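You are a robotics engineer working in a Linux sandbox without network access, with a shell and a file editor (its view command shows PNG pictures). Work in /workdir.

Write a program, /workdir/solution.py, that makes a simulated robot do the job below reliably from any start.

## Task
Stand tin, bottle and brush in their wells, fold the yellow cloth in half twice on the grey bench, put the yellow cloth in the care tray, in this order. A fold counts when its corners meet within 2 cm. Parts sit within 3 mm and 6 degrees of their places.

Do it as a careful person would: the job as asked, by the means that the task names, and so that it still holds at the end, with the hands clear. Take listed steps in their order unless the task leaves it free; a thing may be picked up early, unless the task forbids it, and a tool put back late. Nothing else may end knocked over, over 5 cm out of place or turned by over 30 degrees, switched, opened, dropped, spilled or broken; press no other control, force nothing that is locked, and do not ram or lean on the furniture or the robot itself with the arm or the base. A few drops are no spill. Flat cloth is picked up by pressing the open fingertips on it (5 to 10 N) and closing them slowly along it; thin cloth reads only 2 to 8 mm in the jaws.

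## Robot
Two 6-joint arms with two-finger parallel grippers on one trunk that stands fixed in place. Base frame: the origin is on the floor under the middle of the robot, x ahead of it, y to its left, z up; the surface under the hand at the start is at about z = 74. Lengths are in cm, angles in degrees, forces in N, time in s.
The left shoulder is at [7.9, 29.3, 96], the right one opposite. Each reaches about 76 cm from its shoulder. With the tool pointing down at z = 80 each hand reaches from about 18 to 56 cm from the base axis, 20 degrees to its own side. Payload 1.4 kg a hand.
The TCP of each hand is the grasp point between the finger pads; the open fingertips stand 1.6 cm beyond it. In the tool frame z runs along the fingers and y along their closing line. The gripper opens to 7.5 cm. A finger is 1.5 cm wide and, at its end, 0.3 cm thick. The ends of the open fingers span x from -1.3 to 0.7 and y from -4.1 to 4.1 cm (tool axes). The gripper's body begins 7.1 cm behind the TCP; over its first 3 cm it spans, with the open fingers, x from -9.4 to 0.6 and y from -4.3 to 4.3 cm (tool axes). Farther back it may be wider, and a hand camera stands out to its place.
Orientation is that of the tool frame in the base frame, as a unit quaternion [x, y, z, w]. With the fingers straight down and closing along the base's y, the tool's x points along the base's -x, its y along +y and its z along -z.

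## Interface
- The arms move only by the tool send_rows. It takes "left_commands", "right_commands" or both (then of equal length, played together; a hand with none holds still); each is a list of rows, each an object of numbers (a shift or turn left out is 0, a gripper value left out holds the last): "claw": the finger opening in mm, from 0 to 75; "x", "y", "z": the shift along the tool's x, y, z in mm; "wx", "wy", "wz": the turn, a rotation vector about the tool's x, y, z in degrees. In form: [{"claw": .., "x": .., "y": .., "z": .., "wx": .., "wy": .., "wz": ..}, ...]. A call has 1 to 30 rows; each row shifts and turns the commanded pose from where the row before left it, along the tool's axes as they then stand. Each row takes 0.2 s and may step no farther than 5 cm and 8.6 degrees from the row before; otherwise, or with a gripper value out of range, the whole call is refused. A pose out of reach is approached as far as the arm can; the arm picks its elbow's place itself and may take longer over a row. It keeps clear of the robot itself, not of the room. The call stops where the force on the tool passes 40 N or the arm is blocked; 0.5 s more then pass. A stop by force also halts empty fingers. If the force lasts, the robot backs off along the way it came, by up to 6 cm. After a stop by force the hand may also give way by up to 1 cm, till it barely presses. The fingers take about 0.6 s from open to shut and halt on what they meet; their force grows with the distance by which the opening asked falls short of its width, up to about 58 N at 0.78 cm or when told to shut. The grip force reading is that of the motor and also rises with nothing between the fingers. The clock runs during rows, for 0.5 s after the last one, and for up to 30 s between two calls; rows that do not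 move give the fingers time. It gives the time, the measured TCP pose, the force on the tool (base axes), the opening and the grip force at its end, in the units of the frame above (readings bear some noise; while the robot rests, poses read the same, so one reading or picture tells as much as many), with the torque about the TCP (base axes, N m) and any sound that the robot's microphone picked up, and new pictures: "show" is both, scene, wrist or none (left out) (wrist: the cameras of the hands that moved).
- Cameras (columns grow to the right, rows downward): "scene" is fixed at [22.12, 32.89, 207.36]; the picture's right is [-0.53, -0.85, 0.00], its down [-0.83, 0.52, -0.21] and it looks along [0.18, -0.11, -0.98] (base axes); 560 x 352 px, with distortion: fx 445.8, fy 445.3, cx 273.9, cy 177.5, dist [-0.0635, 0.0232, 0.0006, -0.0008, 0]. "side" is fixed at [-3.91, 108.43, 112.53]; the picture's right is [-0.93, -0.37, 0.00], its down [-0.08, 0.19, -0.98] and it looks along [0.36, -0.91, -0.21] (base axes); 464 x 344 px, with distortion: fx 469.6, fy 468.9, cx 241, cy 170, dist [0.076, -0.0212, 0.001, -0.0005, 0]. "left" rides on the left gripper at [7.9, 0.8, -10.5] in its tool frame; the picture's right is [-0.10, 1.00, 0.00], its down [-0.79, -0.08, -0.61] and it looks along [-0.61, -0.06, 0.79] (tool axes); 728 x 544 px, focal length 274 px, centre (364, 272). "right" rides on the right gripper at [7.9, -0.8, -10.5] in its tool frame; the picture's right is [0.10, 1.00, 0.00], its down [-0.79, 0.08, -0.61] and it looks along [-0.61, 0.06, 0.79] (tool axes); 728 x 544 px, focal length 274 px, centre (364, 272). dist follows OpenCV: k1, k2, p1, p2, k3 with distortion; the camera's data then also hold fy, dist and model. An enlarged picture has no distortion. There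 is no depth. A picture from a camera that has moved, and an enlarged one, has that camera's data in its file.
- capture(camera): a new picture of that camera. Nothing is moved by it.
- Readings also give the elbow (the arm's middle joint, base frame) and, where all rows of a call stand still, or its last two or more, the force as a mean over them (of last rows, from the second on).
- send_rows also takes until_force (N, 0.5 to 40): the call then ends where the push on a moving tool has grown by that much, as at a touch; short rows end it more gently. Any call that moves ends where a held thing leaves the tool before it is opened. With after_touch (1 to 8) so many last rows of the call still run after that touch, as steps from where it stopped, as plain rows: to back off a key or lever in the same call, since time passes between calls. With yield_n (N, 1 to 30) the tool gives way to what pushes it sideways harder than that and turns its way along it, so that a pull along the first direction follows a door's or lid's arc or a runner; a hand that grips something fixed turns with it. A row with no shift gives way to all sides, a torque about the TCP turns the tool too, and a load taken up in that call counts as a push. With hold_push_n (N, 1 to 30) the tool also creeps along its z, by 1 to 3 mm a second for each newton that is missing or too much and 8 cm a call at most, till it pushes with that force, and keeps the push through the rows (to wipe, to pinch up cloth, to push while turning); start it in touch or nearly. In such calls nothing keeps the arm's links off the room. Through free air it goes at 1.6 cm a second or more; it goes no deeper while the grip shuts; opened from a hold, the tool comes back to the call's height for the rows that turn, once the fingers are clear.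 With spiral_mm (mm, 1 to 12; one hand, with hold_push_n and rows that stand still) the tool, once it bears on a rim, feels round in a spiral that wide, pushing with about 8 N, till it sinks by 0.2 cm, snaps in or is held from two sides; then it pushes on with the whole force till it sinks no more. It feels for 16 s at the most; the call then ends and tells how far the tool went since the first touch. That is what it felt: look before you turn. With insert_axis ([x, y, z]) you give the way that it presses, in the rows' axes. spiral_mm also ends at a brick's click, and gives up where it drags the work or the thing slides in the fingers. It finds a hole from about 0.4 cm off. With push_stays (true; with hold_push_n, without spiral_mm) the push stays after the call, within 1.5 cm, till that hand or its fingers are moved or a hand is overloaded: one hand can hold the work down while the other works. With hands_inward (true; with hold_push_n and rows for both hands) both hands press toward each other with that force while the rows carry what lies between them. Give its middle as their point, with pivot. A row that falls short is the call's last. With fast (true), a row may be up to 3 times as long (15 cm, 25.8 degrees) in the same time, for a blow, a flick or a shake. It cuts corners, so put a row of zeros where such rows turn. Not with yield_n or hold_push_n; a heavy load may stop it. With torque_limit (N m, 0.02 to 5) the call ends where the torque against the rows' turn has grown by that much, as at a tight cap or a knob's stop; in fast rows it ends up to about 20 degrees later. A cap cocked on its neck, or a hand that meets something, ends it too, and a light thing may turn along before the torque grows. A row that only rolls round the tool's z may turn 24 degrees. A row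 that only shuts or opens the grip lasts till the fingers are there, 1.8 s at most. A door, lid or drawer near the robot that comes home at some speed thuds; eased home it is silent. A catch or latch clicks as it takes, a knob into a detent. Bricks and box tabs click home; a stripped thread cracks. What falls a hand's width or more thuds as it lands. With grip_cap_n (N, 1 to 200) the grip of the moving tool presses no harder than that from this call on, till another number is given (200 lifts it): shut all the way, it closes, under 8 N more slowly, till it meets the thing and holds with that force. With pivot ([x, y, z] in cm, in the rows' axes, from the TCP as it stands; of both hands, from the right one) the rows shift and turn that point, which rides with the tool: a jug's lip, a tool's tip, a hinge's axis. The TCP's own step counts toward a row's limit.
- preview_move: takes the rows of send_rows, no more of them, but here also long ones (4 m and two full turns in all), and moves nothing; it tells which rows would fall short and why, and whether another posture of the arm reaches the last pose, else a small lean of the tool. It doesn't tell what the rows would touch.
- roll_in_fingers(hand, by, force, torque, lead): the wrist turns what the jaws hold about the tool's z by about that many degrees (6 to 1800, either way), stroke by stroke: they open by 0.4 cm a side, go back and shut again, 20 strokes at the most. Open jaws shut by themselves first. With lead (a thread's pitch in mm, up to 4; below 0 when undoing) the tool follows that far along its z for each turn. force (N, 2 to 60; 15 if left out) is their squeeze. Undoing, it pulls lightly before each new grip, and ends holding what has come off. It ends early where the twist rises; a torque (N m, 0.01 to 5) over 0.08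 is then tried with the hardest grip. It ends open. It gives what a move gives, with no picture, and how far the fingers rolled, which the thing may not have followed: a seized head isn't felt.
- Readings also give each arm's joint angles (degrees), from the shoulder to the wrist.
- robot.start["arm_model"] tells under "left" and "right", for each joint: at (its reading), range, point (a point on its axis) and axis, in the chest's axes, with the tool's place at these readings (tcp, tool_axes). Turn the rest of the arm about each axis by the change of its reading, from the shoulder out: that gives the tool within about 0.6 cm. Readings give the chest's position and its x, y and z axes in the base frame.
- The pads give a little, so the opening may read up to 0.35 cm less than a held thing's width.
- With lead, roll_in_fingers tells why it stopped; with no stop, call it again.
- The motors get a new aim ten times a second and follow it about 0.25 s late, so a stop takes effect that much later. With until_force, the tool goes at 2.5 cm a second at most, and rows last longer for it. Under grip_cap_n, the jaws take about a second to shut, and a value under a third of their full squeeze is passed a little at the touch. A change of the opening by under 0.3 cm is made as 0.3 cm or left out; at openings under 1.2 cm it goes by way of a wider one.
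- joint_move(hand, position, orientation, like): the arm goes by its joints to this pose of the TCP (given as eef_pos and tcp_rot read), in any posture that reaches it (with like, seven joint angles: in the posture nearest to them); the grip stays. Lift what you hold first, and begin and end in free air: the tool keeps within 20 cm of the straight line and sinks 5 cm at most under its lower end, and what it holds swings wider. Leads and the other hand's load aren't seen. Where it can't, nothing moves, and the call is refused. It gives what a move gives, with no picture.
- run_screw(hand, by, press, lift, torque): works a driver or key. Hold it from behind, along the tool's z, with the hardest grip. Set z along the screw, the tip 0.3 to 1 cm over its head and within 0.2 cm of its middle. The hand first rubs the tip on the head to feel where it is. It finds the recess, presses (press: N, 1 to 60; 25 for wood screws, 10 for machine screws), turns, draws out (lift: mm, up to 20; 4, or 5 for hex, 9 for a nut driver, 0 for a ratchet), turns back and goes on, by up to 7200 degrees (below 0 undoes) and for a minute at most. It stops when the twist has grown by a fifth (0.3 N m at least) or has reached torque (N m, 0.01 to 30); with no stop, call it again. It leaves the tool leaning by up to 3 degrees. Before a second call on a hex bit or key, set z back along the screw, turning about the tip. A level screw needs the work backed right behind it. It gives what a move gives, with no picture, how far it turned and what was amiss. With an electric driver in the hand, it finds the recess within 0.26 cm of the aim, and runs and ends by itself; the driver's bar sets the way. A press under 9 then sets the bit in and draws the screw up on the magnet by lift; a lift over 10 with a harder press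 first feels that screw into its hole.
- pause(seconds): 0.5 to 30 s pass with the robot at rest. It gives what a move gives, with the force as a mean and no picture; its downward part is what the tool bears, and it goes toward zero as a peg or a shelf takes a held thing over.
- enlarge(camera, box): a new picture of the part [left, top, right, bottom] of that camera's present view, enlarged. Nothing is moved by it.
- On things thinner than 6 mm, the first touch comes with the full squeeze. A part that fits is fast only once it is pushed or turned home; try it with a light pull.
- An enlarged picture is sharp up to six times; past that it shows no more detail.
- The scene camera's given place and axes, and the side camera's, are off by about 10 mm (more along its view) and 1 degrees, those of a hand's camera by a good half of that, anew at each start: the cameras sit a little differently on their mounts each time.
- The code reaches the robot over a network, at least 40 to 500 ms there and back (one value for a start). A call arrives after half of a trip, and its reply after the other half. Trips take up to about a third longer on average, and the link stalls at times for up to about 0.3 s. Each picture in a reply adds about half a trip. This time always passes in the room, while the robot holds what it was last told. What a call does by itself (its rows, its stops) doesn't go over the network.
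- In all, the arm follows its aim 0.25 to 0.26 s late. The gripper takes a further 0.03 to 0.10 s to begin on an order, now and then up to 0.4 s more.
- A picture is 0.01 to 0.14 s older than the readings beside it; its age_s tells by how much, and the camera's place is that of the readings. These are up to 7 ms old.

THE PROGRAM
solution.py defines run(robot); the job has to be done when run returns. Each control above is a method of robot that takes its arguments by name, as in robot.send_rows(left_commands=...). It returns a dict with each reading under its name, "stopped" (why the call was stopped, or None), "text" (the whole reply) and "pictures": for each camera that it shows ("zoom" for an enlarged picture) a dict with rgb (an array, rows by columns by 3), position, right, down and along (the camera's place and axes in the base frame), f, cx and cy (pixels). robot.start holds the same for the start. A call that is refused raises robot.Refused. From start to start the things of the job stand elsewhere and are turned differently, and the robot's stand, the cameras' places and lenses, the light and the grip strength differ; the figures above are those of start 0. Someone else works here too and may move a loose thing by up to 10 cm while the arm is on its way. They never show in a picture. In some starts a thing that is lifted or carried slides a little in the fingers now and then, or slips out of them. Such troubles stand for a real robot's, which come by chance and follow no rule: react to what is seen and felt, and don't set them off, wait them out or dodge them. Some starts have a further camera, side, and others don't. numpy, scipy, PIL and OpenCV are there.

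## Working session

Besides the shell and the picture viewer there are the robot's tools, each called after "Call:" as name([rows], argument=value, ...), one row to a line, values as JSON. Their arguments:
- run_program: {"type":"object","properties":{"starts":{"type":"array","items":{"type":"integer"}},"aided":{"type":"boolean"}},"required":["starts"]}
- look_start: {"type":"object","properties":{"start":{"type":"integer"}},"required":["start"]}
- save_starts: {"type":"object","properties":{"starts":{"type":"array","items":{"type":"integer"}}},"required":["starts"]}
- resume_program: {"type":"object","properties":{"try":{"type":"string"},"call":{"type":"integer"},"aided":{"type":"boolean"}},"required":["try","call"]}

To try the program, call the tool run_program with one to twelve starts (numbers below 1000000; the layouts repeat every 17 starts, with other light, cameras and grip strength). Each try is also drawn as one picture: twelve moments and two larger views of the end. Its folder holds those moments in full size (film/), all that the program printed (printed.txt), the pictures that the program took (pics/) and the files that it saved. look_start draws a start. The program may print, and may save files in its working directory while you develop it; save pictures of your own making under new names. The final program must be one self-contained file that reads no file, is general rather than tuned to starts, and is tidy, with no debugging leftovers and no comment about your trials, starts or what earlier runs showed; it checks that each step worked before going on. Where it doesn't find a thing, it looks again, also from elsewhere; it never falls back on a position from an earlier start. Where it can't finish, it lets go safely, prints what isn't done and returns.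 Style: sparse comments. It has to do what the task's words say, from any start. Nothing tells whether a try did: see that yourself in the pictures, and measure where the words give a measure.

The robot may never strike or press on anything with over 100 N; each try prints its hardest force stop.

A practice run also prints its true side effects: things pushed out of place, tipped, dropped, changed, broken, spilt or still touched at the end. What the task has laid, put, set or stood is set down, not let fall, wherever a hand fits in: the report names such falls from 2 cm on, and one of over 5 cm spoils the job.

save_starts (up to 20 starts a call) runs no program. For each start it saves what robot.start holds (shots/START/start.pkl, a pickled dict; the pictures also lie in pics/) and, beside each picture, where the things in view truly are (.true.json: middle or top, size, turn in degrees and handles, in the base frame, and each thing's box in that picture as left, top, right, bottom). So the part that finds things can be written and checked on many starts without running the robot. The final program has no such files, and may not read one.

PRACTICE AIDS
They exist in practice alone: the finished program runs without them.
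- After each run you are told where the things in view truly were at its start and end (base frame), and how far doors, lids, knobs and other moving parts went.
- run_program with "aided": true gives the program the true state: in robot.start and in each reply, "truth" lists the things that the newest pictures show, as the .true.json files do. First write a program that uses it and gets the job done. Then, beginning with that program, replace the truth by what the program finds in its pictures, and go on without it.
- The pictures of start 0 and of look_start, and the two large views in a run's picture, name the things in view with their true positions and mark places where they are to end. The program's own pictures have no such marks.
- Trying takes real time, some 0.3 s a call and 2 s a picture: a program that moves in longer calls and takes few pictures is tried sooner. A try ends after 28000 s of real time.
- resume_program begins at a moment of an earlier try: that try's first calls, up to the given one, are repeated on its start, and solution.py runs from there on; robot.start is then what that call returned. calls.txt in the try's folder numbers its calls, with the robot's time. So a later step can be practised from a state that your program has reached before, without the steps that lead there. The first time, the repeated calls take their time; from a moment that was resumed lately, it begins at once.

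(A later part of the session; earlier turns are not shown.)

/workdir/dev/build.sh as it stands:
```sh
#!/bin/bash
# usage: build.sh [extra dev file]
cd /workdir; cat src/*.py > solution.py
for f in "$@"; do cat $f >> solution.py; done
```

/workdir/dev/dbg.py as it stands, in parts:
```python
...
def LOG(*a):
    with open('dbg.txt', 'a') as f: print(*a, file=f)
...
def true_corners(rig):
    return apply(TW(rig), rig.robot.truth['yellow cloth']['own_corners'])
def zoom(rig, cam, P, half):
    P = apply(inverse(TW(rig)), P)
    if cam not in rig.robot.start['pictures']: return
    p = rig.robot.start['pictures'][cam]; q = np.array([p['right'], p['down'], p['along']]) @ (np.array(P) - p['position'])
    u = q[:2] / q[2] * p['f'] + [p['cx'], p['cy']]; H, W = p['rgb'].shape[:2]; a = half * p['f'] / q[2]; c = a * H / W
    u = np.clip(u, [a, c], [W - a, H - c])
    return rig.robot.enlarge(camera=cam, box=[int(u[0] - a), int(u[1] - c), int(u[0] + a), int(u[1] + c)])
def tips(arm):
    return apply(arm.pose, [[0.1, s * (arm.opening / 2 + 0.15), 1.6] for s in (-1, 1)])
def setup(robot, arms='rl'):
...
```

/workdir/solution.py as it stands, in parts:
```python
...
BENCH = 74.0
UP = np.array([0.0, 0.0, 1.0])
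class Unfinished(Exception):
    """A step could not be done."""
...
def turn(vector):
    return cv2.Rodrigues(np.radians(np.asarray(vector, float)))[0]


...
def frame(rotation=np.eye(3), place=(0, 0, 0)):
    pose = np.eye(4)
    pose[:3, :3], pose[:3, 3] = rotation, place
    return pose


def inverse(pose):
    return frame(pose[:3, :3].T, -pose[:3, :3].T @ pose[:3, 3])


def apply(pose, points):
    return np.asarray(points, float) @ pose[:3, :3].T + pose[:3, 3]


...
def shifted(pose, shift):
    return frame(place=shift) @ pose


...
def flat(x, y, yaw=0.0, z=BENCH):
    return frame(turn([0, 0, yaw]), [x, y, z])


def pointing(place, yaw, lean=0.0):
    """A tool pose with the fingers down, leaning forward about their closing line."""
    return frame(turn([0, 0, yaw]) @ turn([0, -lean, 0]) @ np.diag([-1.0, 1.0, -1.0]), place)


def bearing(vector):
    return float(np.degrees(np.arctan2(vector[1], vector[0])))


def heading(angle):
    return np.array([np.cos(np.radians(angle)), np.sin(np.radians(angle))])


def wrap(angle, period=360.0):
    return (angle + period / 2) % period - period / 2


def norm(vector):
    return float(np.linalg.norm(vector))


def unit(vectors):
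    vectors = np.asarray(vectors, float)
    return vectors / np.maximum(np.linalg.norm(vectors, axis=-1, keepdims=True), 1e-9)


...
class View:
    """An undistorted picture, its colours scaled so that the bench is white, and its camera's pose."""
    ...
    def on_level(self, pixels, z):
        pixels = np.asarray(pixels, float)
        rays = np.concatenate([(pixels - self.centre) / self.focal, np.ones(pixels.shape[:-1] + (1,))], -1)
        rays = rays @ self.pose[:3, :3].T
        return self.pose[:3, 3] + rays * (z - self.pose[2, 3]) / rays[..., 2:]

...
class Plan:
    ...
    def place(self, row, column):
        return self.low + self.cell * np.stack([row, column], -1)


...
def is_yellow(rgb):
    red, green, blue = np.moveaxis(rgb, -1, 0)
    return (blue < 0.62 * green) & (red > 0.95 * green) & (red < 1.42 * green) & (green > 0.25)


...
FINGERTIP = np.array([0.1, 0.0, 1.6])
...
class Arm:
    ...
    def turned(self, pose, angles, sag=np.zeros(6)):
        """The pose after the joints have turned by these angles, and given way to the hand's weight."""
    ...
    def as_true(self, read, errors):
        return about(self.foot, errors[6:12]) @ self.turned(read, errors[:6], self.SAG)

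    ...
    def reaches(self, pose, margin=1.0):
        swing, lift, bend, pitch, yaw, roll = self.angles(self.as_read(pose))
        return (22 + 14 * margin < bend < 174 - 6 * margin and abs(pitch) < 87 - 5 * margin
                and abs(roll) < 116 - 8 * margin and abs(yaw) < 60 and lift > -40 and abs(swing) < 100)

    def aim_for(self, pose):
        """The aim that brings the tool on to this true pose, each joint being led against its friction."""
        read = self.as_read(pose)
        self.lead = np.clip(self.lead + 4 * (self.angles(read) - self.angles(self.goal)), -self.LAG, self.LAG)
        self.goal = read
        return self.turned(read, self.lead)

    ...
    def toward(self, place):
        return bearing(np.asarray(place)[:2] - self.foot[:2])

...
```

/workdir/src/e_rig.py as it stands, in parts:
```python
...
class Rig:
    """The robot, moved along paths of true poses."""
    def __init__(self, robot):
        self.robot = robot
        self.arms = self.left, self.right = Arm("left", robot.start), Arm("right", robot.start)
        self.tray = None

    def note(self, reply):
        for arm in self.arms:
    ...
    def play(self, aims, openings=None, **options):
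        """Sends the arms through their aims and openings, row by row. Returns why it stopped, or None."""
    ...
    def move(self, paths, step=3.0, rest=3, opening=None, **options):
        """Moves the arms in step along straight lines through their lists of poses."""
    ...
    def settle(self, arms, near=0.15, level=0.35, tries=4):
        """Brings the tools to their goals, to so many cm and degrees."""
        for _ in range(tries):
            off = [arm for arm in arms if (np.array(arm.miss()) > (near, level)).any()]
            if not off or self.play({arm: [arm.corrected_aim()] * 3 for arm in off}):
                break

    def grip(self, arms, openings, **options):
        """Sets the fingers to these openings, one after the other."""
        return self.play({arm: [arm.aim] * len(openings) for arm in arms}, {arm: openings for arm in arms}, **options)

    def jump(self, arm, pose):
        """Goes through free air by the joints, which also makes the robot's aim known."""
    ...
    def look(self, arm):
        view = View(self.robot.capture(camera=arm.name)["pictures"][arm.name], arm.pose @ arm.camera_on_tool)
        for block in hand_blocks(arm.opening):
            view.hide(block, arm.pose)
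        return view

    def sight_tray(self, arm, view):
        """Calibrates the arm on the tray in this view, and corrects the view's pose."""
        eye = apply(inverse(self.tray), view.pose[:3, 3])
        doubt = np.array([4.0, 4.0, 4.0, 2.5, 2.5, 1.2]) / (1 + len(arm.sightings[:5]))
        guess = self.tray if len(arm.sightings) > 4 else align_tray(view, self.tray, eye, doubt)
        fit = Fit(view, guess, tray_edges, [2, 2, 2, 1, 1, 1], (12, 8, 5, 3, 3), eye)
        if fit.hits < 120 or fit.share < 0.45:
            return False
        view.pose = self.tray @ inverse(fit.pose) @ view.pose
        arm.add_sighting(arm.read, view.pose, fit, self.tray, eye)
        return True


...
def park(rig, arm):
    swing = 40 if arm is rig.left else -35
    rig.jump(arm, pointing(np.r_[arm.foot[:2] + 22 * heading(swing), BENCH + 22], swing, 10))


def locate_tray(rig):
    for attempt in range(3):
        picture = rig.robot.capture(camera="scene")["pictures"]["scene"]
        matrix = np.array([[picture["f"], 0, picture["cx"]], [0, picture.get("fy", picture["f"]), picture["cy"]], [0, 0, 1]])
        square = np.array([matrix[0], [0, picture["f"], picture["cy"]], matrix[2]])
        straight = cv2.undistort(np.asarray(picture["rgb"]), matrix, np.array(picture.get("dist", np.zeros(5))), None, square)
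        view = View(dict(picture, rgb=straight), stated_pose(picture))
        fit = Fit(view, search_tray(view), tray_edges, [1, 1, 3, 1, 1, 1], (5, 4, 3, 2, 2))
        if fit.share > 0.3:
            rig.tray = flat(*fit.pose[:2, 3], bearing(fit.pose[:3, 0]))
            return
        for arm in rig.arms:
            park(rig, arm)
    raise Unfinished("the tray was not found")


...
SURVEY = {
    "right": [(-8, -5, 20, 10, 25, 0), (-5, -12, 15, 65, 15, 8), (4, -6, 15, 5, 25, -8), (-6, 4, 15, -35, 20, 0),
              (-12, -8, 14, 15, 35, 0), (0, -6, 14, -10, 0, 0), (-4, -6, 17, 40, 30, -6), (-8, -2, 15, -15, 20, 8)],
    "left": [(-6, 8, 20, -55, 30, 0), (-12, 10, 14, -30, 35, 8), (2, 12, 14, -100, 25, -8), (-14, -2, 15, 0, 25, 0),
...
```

View /workdir/t.png

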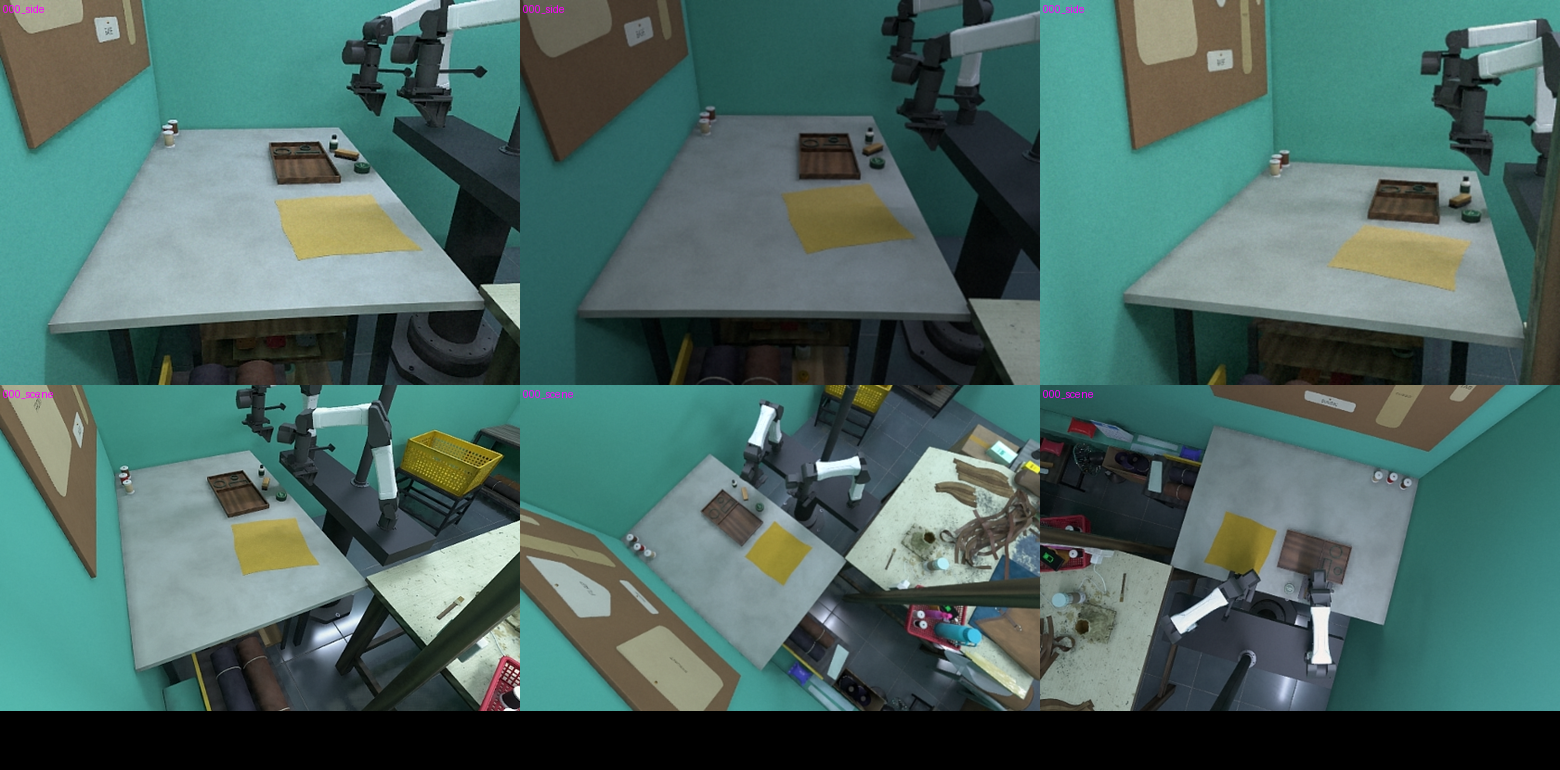

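```bash
cd /workdir; python - <<'E'
import re
s=open('src/e_rig.py').read()
s=s.replace('''    swing = 40 if arm is rig.left else -35
    rig.jump(arm, pointing(np.r_[arm.foot[:2] + 22 * heading(swing), BENCH + 22], swing, 10))
''','''    swing = 70 if arm is rig.left else -35
    pose = pointing(np.r_[arm.foot[:2] + 23 * heading(swing), BENCH + 22], swing, 10)
    if norm(arm.pose[:3, 3] - pose[:3, 3]) > 4:
        rig.jump(arm, pose)
''')
s=s.replace('''            rig.tray = flat(*fit.pose[:2, 3], bearing(fit.pose[:3, 0]))
''','''            rig.tray = flat(*fit.pose[:2, 3], bearing(fit.pose[:3, 0]))
            rig.overhead = picture, rig.tray @ inverse(fit.pose) @ view.pose
''')
s=s.replace('''        self.tray = None

''','''        self.tray = self.overhead = None

''')
s=s.replace('''    def sight_tray(self''','''    def overview(self, middle, half):
        """An enlarged view, from the scene camera, of the bench around a place."""
        picture, pose = self.overhead
        whole = View(picture, pose)
        around = whole.pixels(middle + half * np.c_[heading(np.arange(0, 360, 30)).T, np.zeros(12)])
        box = np.r_[np.clip(around.min(0), 0, whole.size - 20), np.clip(around.max(0), 20, whole.size)]
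        return View(self.robot.enlarge(camera="scene", box=[int(v) for v in box])["pictures"]["zoom"], pose)

    def sight_tray(self''')
s=s.replace('''    "right": [(-8, -5, 20, 10, 25, 0), (-5, -12, 15, 65, 15, 8), (4, -6, 15, 5, 25, -8), (-6, 4, 15, -35, 20, 0),
              (-12, -8, 14, 15, 35, 0), (0, -6, 14, -10, 0, 0), (-4, -6, 17, 40, 30, -6), (-8, -2, 15, -15, 20, 8)],''','''    "right": [(-8, -5, 20, 10, 25, 0), (-5, -12, 15, 65, 15, 8), (4, -6, 15, 5, 25, -8), (-6, 4, 15, -35, 20, 0),
              (-12, -8, 14, 15, 35, 0), (0, -6, 14, -10, 0, 0), (-4, -6, 17, 40, 30, -6), (-8, -2, 15, -15, 20, 8)],''')
open('src/e_rig.py','w').write(s)
E
cat > src/f_cloth.py <<'E'
# ---------------------------------------------------------------- seeing the cloth

def cloth_patches(view):
    """The outlines of the yellow patches on the bench, largest first, without their hidden parts."""
    mask = (is_yellow(view.rgb) & (view.hidden == 0)).astype(np.uint8)
    contours = cv2.findContours(cv2.morphologyEx(mask, cv2.MORPH_OPEN, np.ones((3, 3), np.uint8)),
                                cv2.RETR_EXTERNAL, cv2.CHAIN_APPROX_NONE)[0]
    blocked = cv2.dilate(np.pad(view.hidden[1:-1, 1:-1], 1, constant_values=1), np.ones((5, 5), np.uint8))
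    patches = []
    for pixels in (contour[:, 0] for contour in contours if len(contour) > 40):
        points = view.on_level(pixels, BENCH + 0.15)
        ahead = apply(inverse(view.pose), points)[:, 2] > 0
        if ahead.all() and (np.abs(np.median(points, 0)[:2] - (50, 8)) < (36, 48)).all():
            area = cv2.contourArea(points[:, :2].astype(np.float32))
            patches.append((area, points[blocked[pixels[:, 1], pixels[:, 0]] == 0] * [1, 1, 0] + BENCH * UP))
    return [points for area, points in sorted(patches, key=lambda patch: -patch[0]) if area > 2]


def cloth_outline(view):
    points = np.concatenate(cloth_patches(view) + [np.zeros((0, 3))])
    return points[np.unique(np.rint(points / 0.15), axis=0, return_index=True)[1]]


def fit_side(outline, start, end, width):
    """The straight part of an outline near a line, as a point and a direction, or None."""
    middle, along = (start + end) / 2, unit(end - start)
    across = np.cross(UP, along)
    run, off = (outline - middle) @ along, (outline - middle) @ across
    near = (np.abs(run) < norm(end - start) / 2) & (np.abs(off) < width)
    run, off = run[near], off[near]
    if len(run) < 12:
        return None
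    slopes, offsets = np.mgrid[-0.3:0.31:0.02, -width:width:0.1].reshape(2, -1)
    votes = np.maximum(1 - ((off - slopes[:, None] * run - offsets[:, None]) / 0.35) ** 2, 0).sum(1)
    best = (votes * (1 - np.abs(slopes))).argmax()
    close = np.abs(off - slopes[best] * run - offsets[best]) < 0.4
    if close.sum() < 12 or np.ptp(run[close]) < 2:
        return None
    slope, offset = np.polyfit(run[close], off[close], 1)
    return middle + offset * across, unit(along + slope * across)


def crossing(first, second):
    (point, along), (other, way) = first, second
    return point + along * np.cross(other - point, way)[2] / np.cross(along, way)[2]


def fit_corner(outline, corner, ways, width=2.5, reach=8.0):
    """The outline's corner near this one, whose sides leave it in these two directions, or None."""
    for width in (width, 1.0):
        sides = [fit_side(outline, corner + 0.5 * way, corner + reach * way, width) for way in ways]
        if any(side is None for side in sides):
            return None
        corner, ways = crossing(*sides), [way for _, way in sides]
    return corner


def cloth_corners(outline):
    """The corners of a four-sided outline: near left, near right, far right, far left."""
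    box = cv2.boxPoints(cv2.minAreaRect(outline[:, :2].astype(np.float32))).astype(float)
    box = np.c_[box, np.full(4, BENCH)][np.argsort([(bearing(corner - box.mean(0)) - 90) % 360 for corner in box])]
    sides = [fit_side(outline, start, end, 2.0) or (start, unit(end - start))
             for start, end in zip(box, np.roll(box, -1, 0))]
    return np.array([crossing(sides[k - 1], sides[k]) for k in range(4)])


def find_cloth(rig, middle, half):
    for arm in rig.arms:
        park(rig, arm)
    for middle, half in ((middle, half), (np.array([50, 10, BENCH]), 55)):
        patches = cloth_patches(rig.overview(middle, half))
        if patches:
            return cloth_corners(patches[0])
    raise Unfinished("the cloth was not found")


E
cat > dev/cl1.py <<'E'
def tip_pose(point, rotation):
    return frame(rotation, np.asarray(point) - rotation @ FINGERTIP)
def tip_of(P): return apply(P, FINGERTIP)
def upright(yaw, lean=0): return pointing([0, 0, 0], yaw, lean)[:3, :3]
def level_rotation(arm, point, line):
    for lean in (0, 5, -5, 10, -10, 15, -15, 20, -20, 25, -25, 30):
        for yaw in sorted((line + 90, line - 90), key=lambda y: abs(wrap(y - arm.toward(point)))):
            if all(arm.reaches(tip_pose(point + [0, 0, h], upright(yaw, lean))) for h in (-0.5, 4)): return upright(yaw, lean), yaw
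    raise Unfinished('reach')
def carried(arm, R0, point):
    for lean in np.arange(0, 50, 2.5):
        P = tip_pose(point, turn(-lean * np.r_[heading(arm.toward(point) + 90), 0]) @ R0)
        if arm.reaches(P): return P
    raise Unfinished('reach2 %s %s' % (arm.name, point))
def scoop_pose(arm, edge, inw, S):
    mid = edge + S['rise'] / 2 * UP + (S['depth'] - S['gap']) / 2 * inw
    R, yaw = level_rotation(arm, mid, bearing(inw))
    return tip_pose(mid, turn(np.degrees(S['rise'] / (S['depth'] + S['gap'])) * np.cross(inw, UP)) @ R), yaw
def resync(arm):
    arm.aim, arm.goal = arm.turned(arm.read, arm.lead), arm.read
def take(rig, arm, edge, inw, S, side=None, tries=3, blind=False):
    """side: direction along the edge from the corner, if edge is inset from a corner"""
    W = S['depth'] + S['gap']; S = dict(S)
    for attempt in range(tries):
        P, yaw = scoop_pose(arm, edge, inw, S)
        if norm(arm.pose[:3, 3] - P[:3, 3]) > 15:
            rig.jump(arm, carried(arm, P[:3, :3], tip_of(P) + 13 * UP))
        rig.move({arm: [shifted(P, 3 * UP)]}, opening=W)
        if not blind:
            out = cloth_outline(rig.look(arm)); e = np.cross(inw, UP)
            line = fit_side(out, edge - 6 * e, edge + 6 * e, 3.0)
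            if line is None: raise Unfinished('edge not seen')
            new = line[0]; inw = unit(np.cross(UP, line[1]) + inw)
            if side is not None:
                c = fit_corner(out, new - S['inset'] * side, [side, inw])
                if c is not None: new = line[0] + ((c - line[0]) @ line[1]) * line[1] + S['inset'] * side
            LOG('edge', arm.name, new - edge); edge = new
            P, yaw = scoop_pose(arm, edge, inw, S)
        rig.move({arm: [shifted(P, 1.4 * UP)]}); rig.settle([arm], 0.2, 0.5, 3)
        rig.move({arm: [shifted(P, -0.1 * UP)]}, step=0.6, rest=1)
        rig.play({arm: [arm.aim] * 4}, hold_push_n=S.get('force', 6), show='wrist'); t = tips(arm); t = t[np.argsort(t @ inw)]
        LOG('tips down', arm.name, 'z %.2f rise %.2f off %.2f' % (t[0, 2], t[1, 2] - t[0, 2], (tip_of(arm.pose) - tip_of(P)) @ inw))
        base = shifted(P, -0.1 * UP); w0 = arm.opening
        for k in range(3):
            ws = list(np.arange(arm.opening - 0.35, 1.25, -0.35)) + [0]
            aims = [arm.aim_for(shifted(base, S['follow'] * (w0 - w) / 2 * inw)) for w in ws] if S['follow'] else [arm.aim] * len(ws)
            if not rig.play({arm: aims + aims[-1:] * 3}, {arm: ws}, hold_push_n=S.get('force', 6), show='wrist'): break
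            base = shifted(arm.pose, -S['follow'] * (w0 - arm.opening) / 2 * inw)
        LOG('tips shut', arm.name, 'w', arm.opening, 'moved %.2f' % ((tip_of(arm.pose) - tip_of(P)) @ inw))
        rig.move({arm: [shifted(arm.as_true(arm.goal, arm.errors), 3.5 * UP)]}, step=1.0, show='wrist'); resync(arm)
        LOG('TAKE', arm.name, attempt, S, 'w', arm.opening)
        if arm.opening >= S.get('least', 0.11): return yaw - bearing(inw), edge, inw
        rig.grip([arm], [W])
        edge = np.r_[tip_of(arm.pose)[:2], BENCH]
    raise Unfinished('no grip')
def release(rig, ways, wipe=4.0, height=0.9, W=4.0):
    arms = list(ways)
    rig.settle(arms, 0.25, 1.0, 2)
    rig.grip(arms, [1.5, 2.5, W], show='wrist')
    rig.move({a: [carried(a, a.pose[:3, :3], np.r_[tip_of(a.pose)[:2], 0] + k * d + [0, 0, h]) for k, h in ((wipe, BENCH + height), (wipe + 1, BENCH + 8))] for a, d in ways.items()}, step=1.0, show='wrist')
def truth(rig, tag, side=True):
    C = true_corners(rig); zoom(rig, 'side' if side else 'scene', C.mean(0), 20 if side else 25); C = true_corners(rig); LOG(tag, C.ravel()); return C
def ordered(rig):
    C = true_corners(rig); return np.argsort([(bearing(c - C.mean(0)) - 90) % 360 for c in C])
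def fold1(rig, V):
    L, R = rig.left, rig.right
    K = find_cloth(rig, np.array([48, 22, BENCH]), 40); rig.o = ordered(rig); C = true_corners(rig)[rig.o]; LOG('corners seen - true', (K - C)[:, :2].ravel())
    e = unit(K[1] - K[0]); inw = np.cross(UP, e); S = V['one']; inset = S['inset']
    yaws = {}
    yaws[L], pl, _ = take(rig, L, K[0] + inset * e, inw, S, e)
    yaws[R], pr, _ = take(rig, R, K[1] - inset * e, inw, S, -e)
    size = norm(K[1] - K[0]); span = size - 2 * inset
    edge = rig.tray[0, 3] - 24.5; X = min(max(edge + 19, 46), K[2:, 0].mean() - 4); Y = max(rig.tray[1, 3] + 18 + 5, 0) + size / 2
    R0 = {a: upright(yaws[a]) for a in (L, R)}
    at = lambda a, x, h: carried(a, R0[a], np.array([x, Y + a.side * span / 2, BENCH + h]))
    rig.move({a: [at(a, X - 27 + 1.5, 6), at(a, X - 27 + 11, 12)] for a in (L, R)}, step=1.5)
    C = truth(rig, 'dragged')[rig.o]
    far = {}
    for a, i in ((L, 3), (R, 2)):
        c = fit_corner(cloth_outline(rig.look(a)), np.array([X, Y + a.side * size / 2, BENCH]), [np.array([-1., 0, 0]), np.array([0, -a.side, 0])], 4.5, 10)
        if c is None: raise Unfinished('far corner')
        far[a] = c; LOG('far seen - true', a.name, (c - C[i])[:2])
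    e = unit(far[R] - far[L]); inw = np.cross(UP, e)
    R0 = {a: turn([0, 0, bearing(inw)]) @ R0[a] for a in (L, R)}
    end = {a: far[a] + a.side * inset * e - (S['depth'] - V.get('over', 0)) * inw for a in (L, R)}
    rig.move({a: [carried(a, R0[a], end[a] - k * inw + [0, 0, h]) for k, h in ((10, 11), (5, 6.5), (1.5, 3), (0, 1.3))] for a in (L, R)}, step=1.5)
    truth(rig, 'down')
    release(rig, {a: inw for a in (L, R)}, V.get('wipe', 4.0), V.get('wipeh', 0.7))
    C2 = truth(rig, 'fold1')[rig.o]
    LOG('GAPS1', np.array([((C2[n] - C2[f]) @ inw, (C2[n] - C2[f]) @ e, C2[n, 2] - BENCH) for n, f in ((0, 3), (1, 2))]).ravel(), 'lower moved', (C2[2:].mean(0) - C[2:].mean(0))[:2])
    return C2[2:].mean(0) - 7 * inw
def gaps2(rig, tag, inw, e):
    C = truth(rig, tag)[rig.o]; ref = C[3]
    LOG('GAPS_' + tag, np.array([((C[i] - ref) @ inw, (C[i] - ref) @ e, C[i, 2] - BENCH) for i in (0, 1, 2)]).ravel(), 'max %.1f' % max(norm(a - b) for a in C for b in C))
    return C
def fold2(rig, V, middle):
    L = rig.left; K = find_cloth(rig, middle, 24); S = V['two']
    e = unit(K[2] - K[3]); inw = np.cross(UP, e); H = V['H']
    if S.get('centre'):
        yaw, p, way = take(rig, L, K.mean(0), -e, S, tries=1, blind=True)
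        truth(rig, 'lift2'); R0 = upright(yaw + bearing(-e)); p0 = np.r_[tip_of(L.pose)[:2], BENCH]
        rig.move({L: [carried(L, R0, p0 + k * e + h * UP) for k, h in ((-2, 10), (-4, 17))]}, step=1.5, show='wrist'); truth(rig, 'top2')
        rig.move({L: [carried(L, R0, p0 + k * e + h * UP) for k, h in ((0, 11), (6, 5), (11, 1.5))]}, step=1.5); truth(rig, 'down2')
        release(rig, {L: e}, 3, 3, 4.0)
    else:
        yaw, p, way = take(rig, L, (K[1] + K[2]) / 2 + V.get('along', 0) * inw, -e, S, tries=2)
        truth(rig, 'lift2')
        p0 = np.r_[tip_of(L.pose)[:2], BENCH]; end = p + ((K[0] + K[3]) - (K[1] + K[2])) / 2 + S['depth'] * e
        R0 = upright(yaw + bearing(-e))
        rig.move({L: [carried(L, R0, p0 + k * (end - p0) + [0, 0, h]) for k, h in ((0.2, min(H, 7)), (0.5, H))]}, step=1.5, show='wrist')
        truth(rig, 'top2')
        rig.move({L: [carried(L, R0, p0 + k * (end - p0) + [0, 0, h]) for k, h in ((0.8, min(H, 7)), (0.95, 3.5), (1, 1.8))]}, step=1.5)
        truth(rig, 'down2')
        release(rig, {L: -e}, 4.5, 1.2, 5.0)
    C = gaps2(rig, 'fold2', inw, e)
    return C.mean(0) + 7 * (e - inw), inw, e
def carry(rig, V, middle, inw, e):
    L, R = rig.left, rig.right; S = V['four']
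    K = find_cloth(rig, middle, 18); e = unit(K[1] + K[2] - K[0] - K[3]); p = (K[1] + K[2]) / 2
    if norm(p[:2] - R.foot[:2]) > 50:
        yaw, p, way = take(rig, L, p, -e, S, tries=2); truth(rig, 'lift4')
        end = np.array([min(p[0], 40), rig.tray[1, 3] + 18 + 4.5 + S['depth'], BENCH]); R0 = upright(yaw + 90)
        rig.move({L: [carried(L, R0, end + k) for k in ([0, 2, 2.5], [0, 0, 1.6])]}, step=1.5, show='wrist')
        release(rig, {L: e}, 1.0, 3, 4.0); gaps2(rig, 'moved', inw, e)
        K = find_cloth(rig, end + [0, 4, 0], 18); e = unit(K[1] + K[2] - K[0] - K[3]); p = (K[1] + K[2]) / 2
    yaw, p, way = take(rig, R, p, -e, S, tries=2); truth(rig, 'lift4')
    R0 = upright(yaw + 90); end = apply(rig.tray, [0, 7.2 - 7.5 + S['depth'] - 0.5, 0]); gate = apply(rig.tray, [0, 19, 0])
    p0 = np.r_[tip_of(R.pose)[:2], BENCH]; h = V.get('H4', 8)
    rig.move({R: [carried(R, R0, q) for q in (p0 + h * UP, gate + h * UP, (gate + end) / 2 + h * UP)]}, step=1.5, show='wrist')
    truth(rig, 'top4')
    rig.move({R: [carried(R, R0, end + [0, k, hh]) for k, hh in ((2, 4.5), (0, 2.4))]}, step=1.5, show='wrist')
    rig.grip([R], [1.5, 3, 4], show='wrist')
    rig.move({R: [carried(R, R0, end + [0, -0.5, 12])]}, step=1.5, show='wrist')
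    C = gaps2(rig, 'tray', inw, e); LOG('in tray', apply(inverse(rig.tray), C).ravel())
    park(rig, R); truth(rig, 'tray', False)
KEYS = [(28.5, 45.5), (37, 31), (38.0, 37.8), (37, 33), (37.5, 35.1), (38, 27), (34, 36), (37, 25), (33, 30), (34.3, 29.8), (38, 41), (40, 28), (24.7, 28.8), (33, 44), (32, 34), (34, 38), (42, 27)]
def layout(robot):
    c = np.array([t for t in robot.start['truth'] if t['name'] == 'yellow cloth'][0]['own_corners'][0][:2])
    return int(np.argmin(np.linalg.norm(np.array(KEYS) - c, axis=1)))
E
cat > dev/x5.py <<'E'
def run(robot):
    k = layout(robot); rig = setup(robot)
    one = dict(depth=(3.0, 3.4)[k % 2], gap=0.7, rise=0.12, follow=0, inset=(2.5, 4.0, 5.5)[k % 3])
    two = [dict(depth=3.4, gap=0.6, rise=0.4, follow=1), dict(depth=4.2, gap=0.6, rise=0.4, follow=1), dict(depth=3.4, gap=0.6, rise=0.3, follow=1),
           dict(centre=1, depth=3.7, gap=3.7, rise=0, follow=0, force=(6, 10, 14)[k // 4 % 3])][k % 4]
    four = dict(depth=(3.5, 4.5)[k % 2], gap=0.7, rise=0.6, follow=1)
    V = dict(one=one, two=two, H=(12, 8, 5)[k // 4 % 3], four=four)
    LOG('V', V)
    try:
        m = fold1(rig, V)
        m, inw, e = fold2(rig, V, m)
        carry(rig, V, m, inw, e)
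    except Unfinished as why:
        LOG('UNFINISHED', why)
E
dev/build.sh dev/dbg.py dev/cl1.py dev/x5.py; python - <<'E'
import pickle,numpy as np,json
exec(open('solution.py').read())
for s in range(17):
    d=pickle.load(open(f'shots/{s}/start.pkl','rb'))
    class R:
        start=d
        def capture(s,camera): return d
    rig=Rig(R()); locate_tray(rig)
    pic,pose=rig.overhead
    m=np.array([[pic["f"],0,pic["cx"]],[0,pic.get("fy",pic["f"]),pic["cy"]],[0,0,1]])
    v=View(dict(pic,rgb=cv2.undistort(pic['rgb'],m,np.array(pic.get('dist',np.zeros(5))))),pose)
    K=cloth_corners(cloth_patches(v)[0])
    T={t['name']:t for t in json.load(open(f'shots/{s}/pics/000_scene.true.json'))['things']}
    O=np.array(T['care tray']['top'])+[0,-7.2,-0.6]
    C=apply(rig.tray@inverse(flat(O[0],O[1])),T['yellow cloth']['own_corners']); C=C[np.argsort([(bearing(c - C.mean(0)) - 90) % 360 for c in C])]
    print(s,(K-C)[:,:2].ravel())
E
```

```text
0 [ 0.88 -0.29  1.13  0.56 -0.26  0.87  0.   -0.53]
1 [ 1.66 -0.5   0.47 -0.99 -0.32  0.84 -0.1  -0.97]
2 [ 1.22 -0.33  0.52  0.7  -0.56  0.48 -0.16 -0.92]
3 [ 1.98 -1.13  1.56  0.12 -0.8   0.76 -0.14 -1.49]
4 [ 1.45 -0.03  0.31  0.96 -0.53  0.5  -0.24 -0.72]
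5 [ 1.07 -0.81  1.2   0.92 -0.61  0.15 -0.39 -1.18]
6 [ 1.77 -0.11  0.34  0.78 -0.54  0.3   0.29 -1.13]
7 [ 2.46 -0.1   0.77  0.96 -0.7   0.2   0.35 -1.46]
8 [ 2.01 -0.38  0.78  0.95 -0.6   0.62 -0.03 -0.96]
9 [ 1.32 -0.92  1.17  1.23 -0.7   1.04 -0.4  -0.66]
10 [ 1.19 -1.47  0.88  0.47 -0.8  -0.56 -0.53 -0.9 ]
11 [ 1.91 -1.17  1.37 -0.15 -1.09  0.64 -0.35 -1.82]
12 [ 0.99 -0.49  1.88 -0.69 -0.18  0.45  0.3  -1.07]
13 [ 0.94 -0.9   1.04  0.05 -0.1   0.72 -0.45 -0.64]
14 [ 1.7  -0.39  0.57  0.91 -0.63  0.54 -0.08 -1.04]
15 [ 1.29 -1.12  1.17  0.09 -0.52  0.66 -0.47 -1.21]
16 [ 1.55 -0.83  0.48  0.33 -0.73 -0.03  0.94 -1.23]
```

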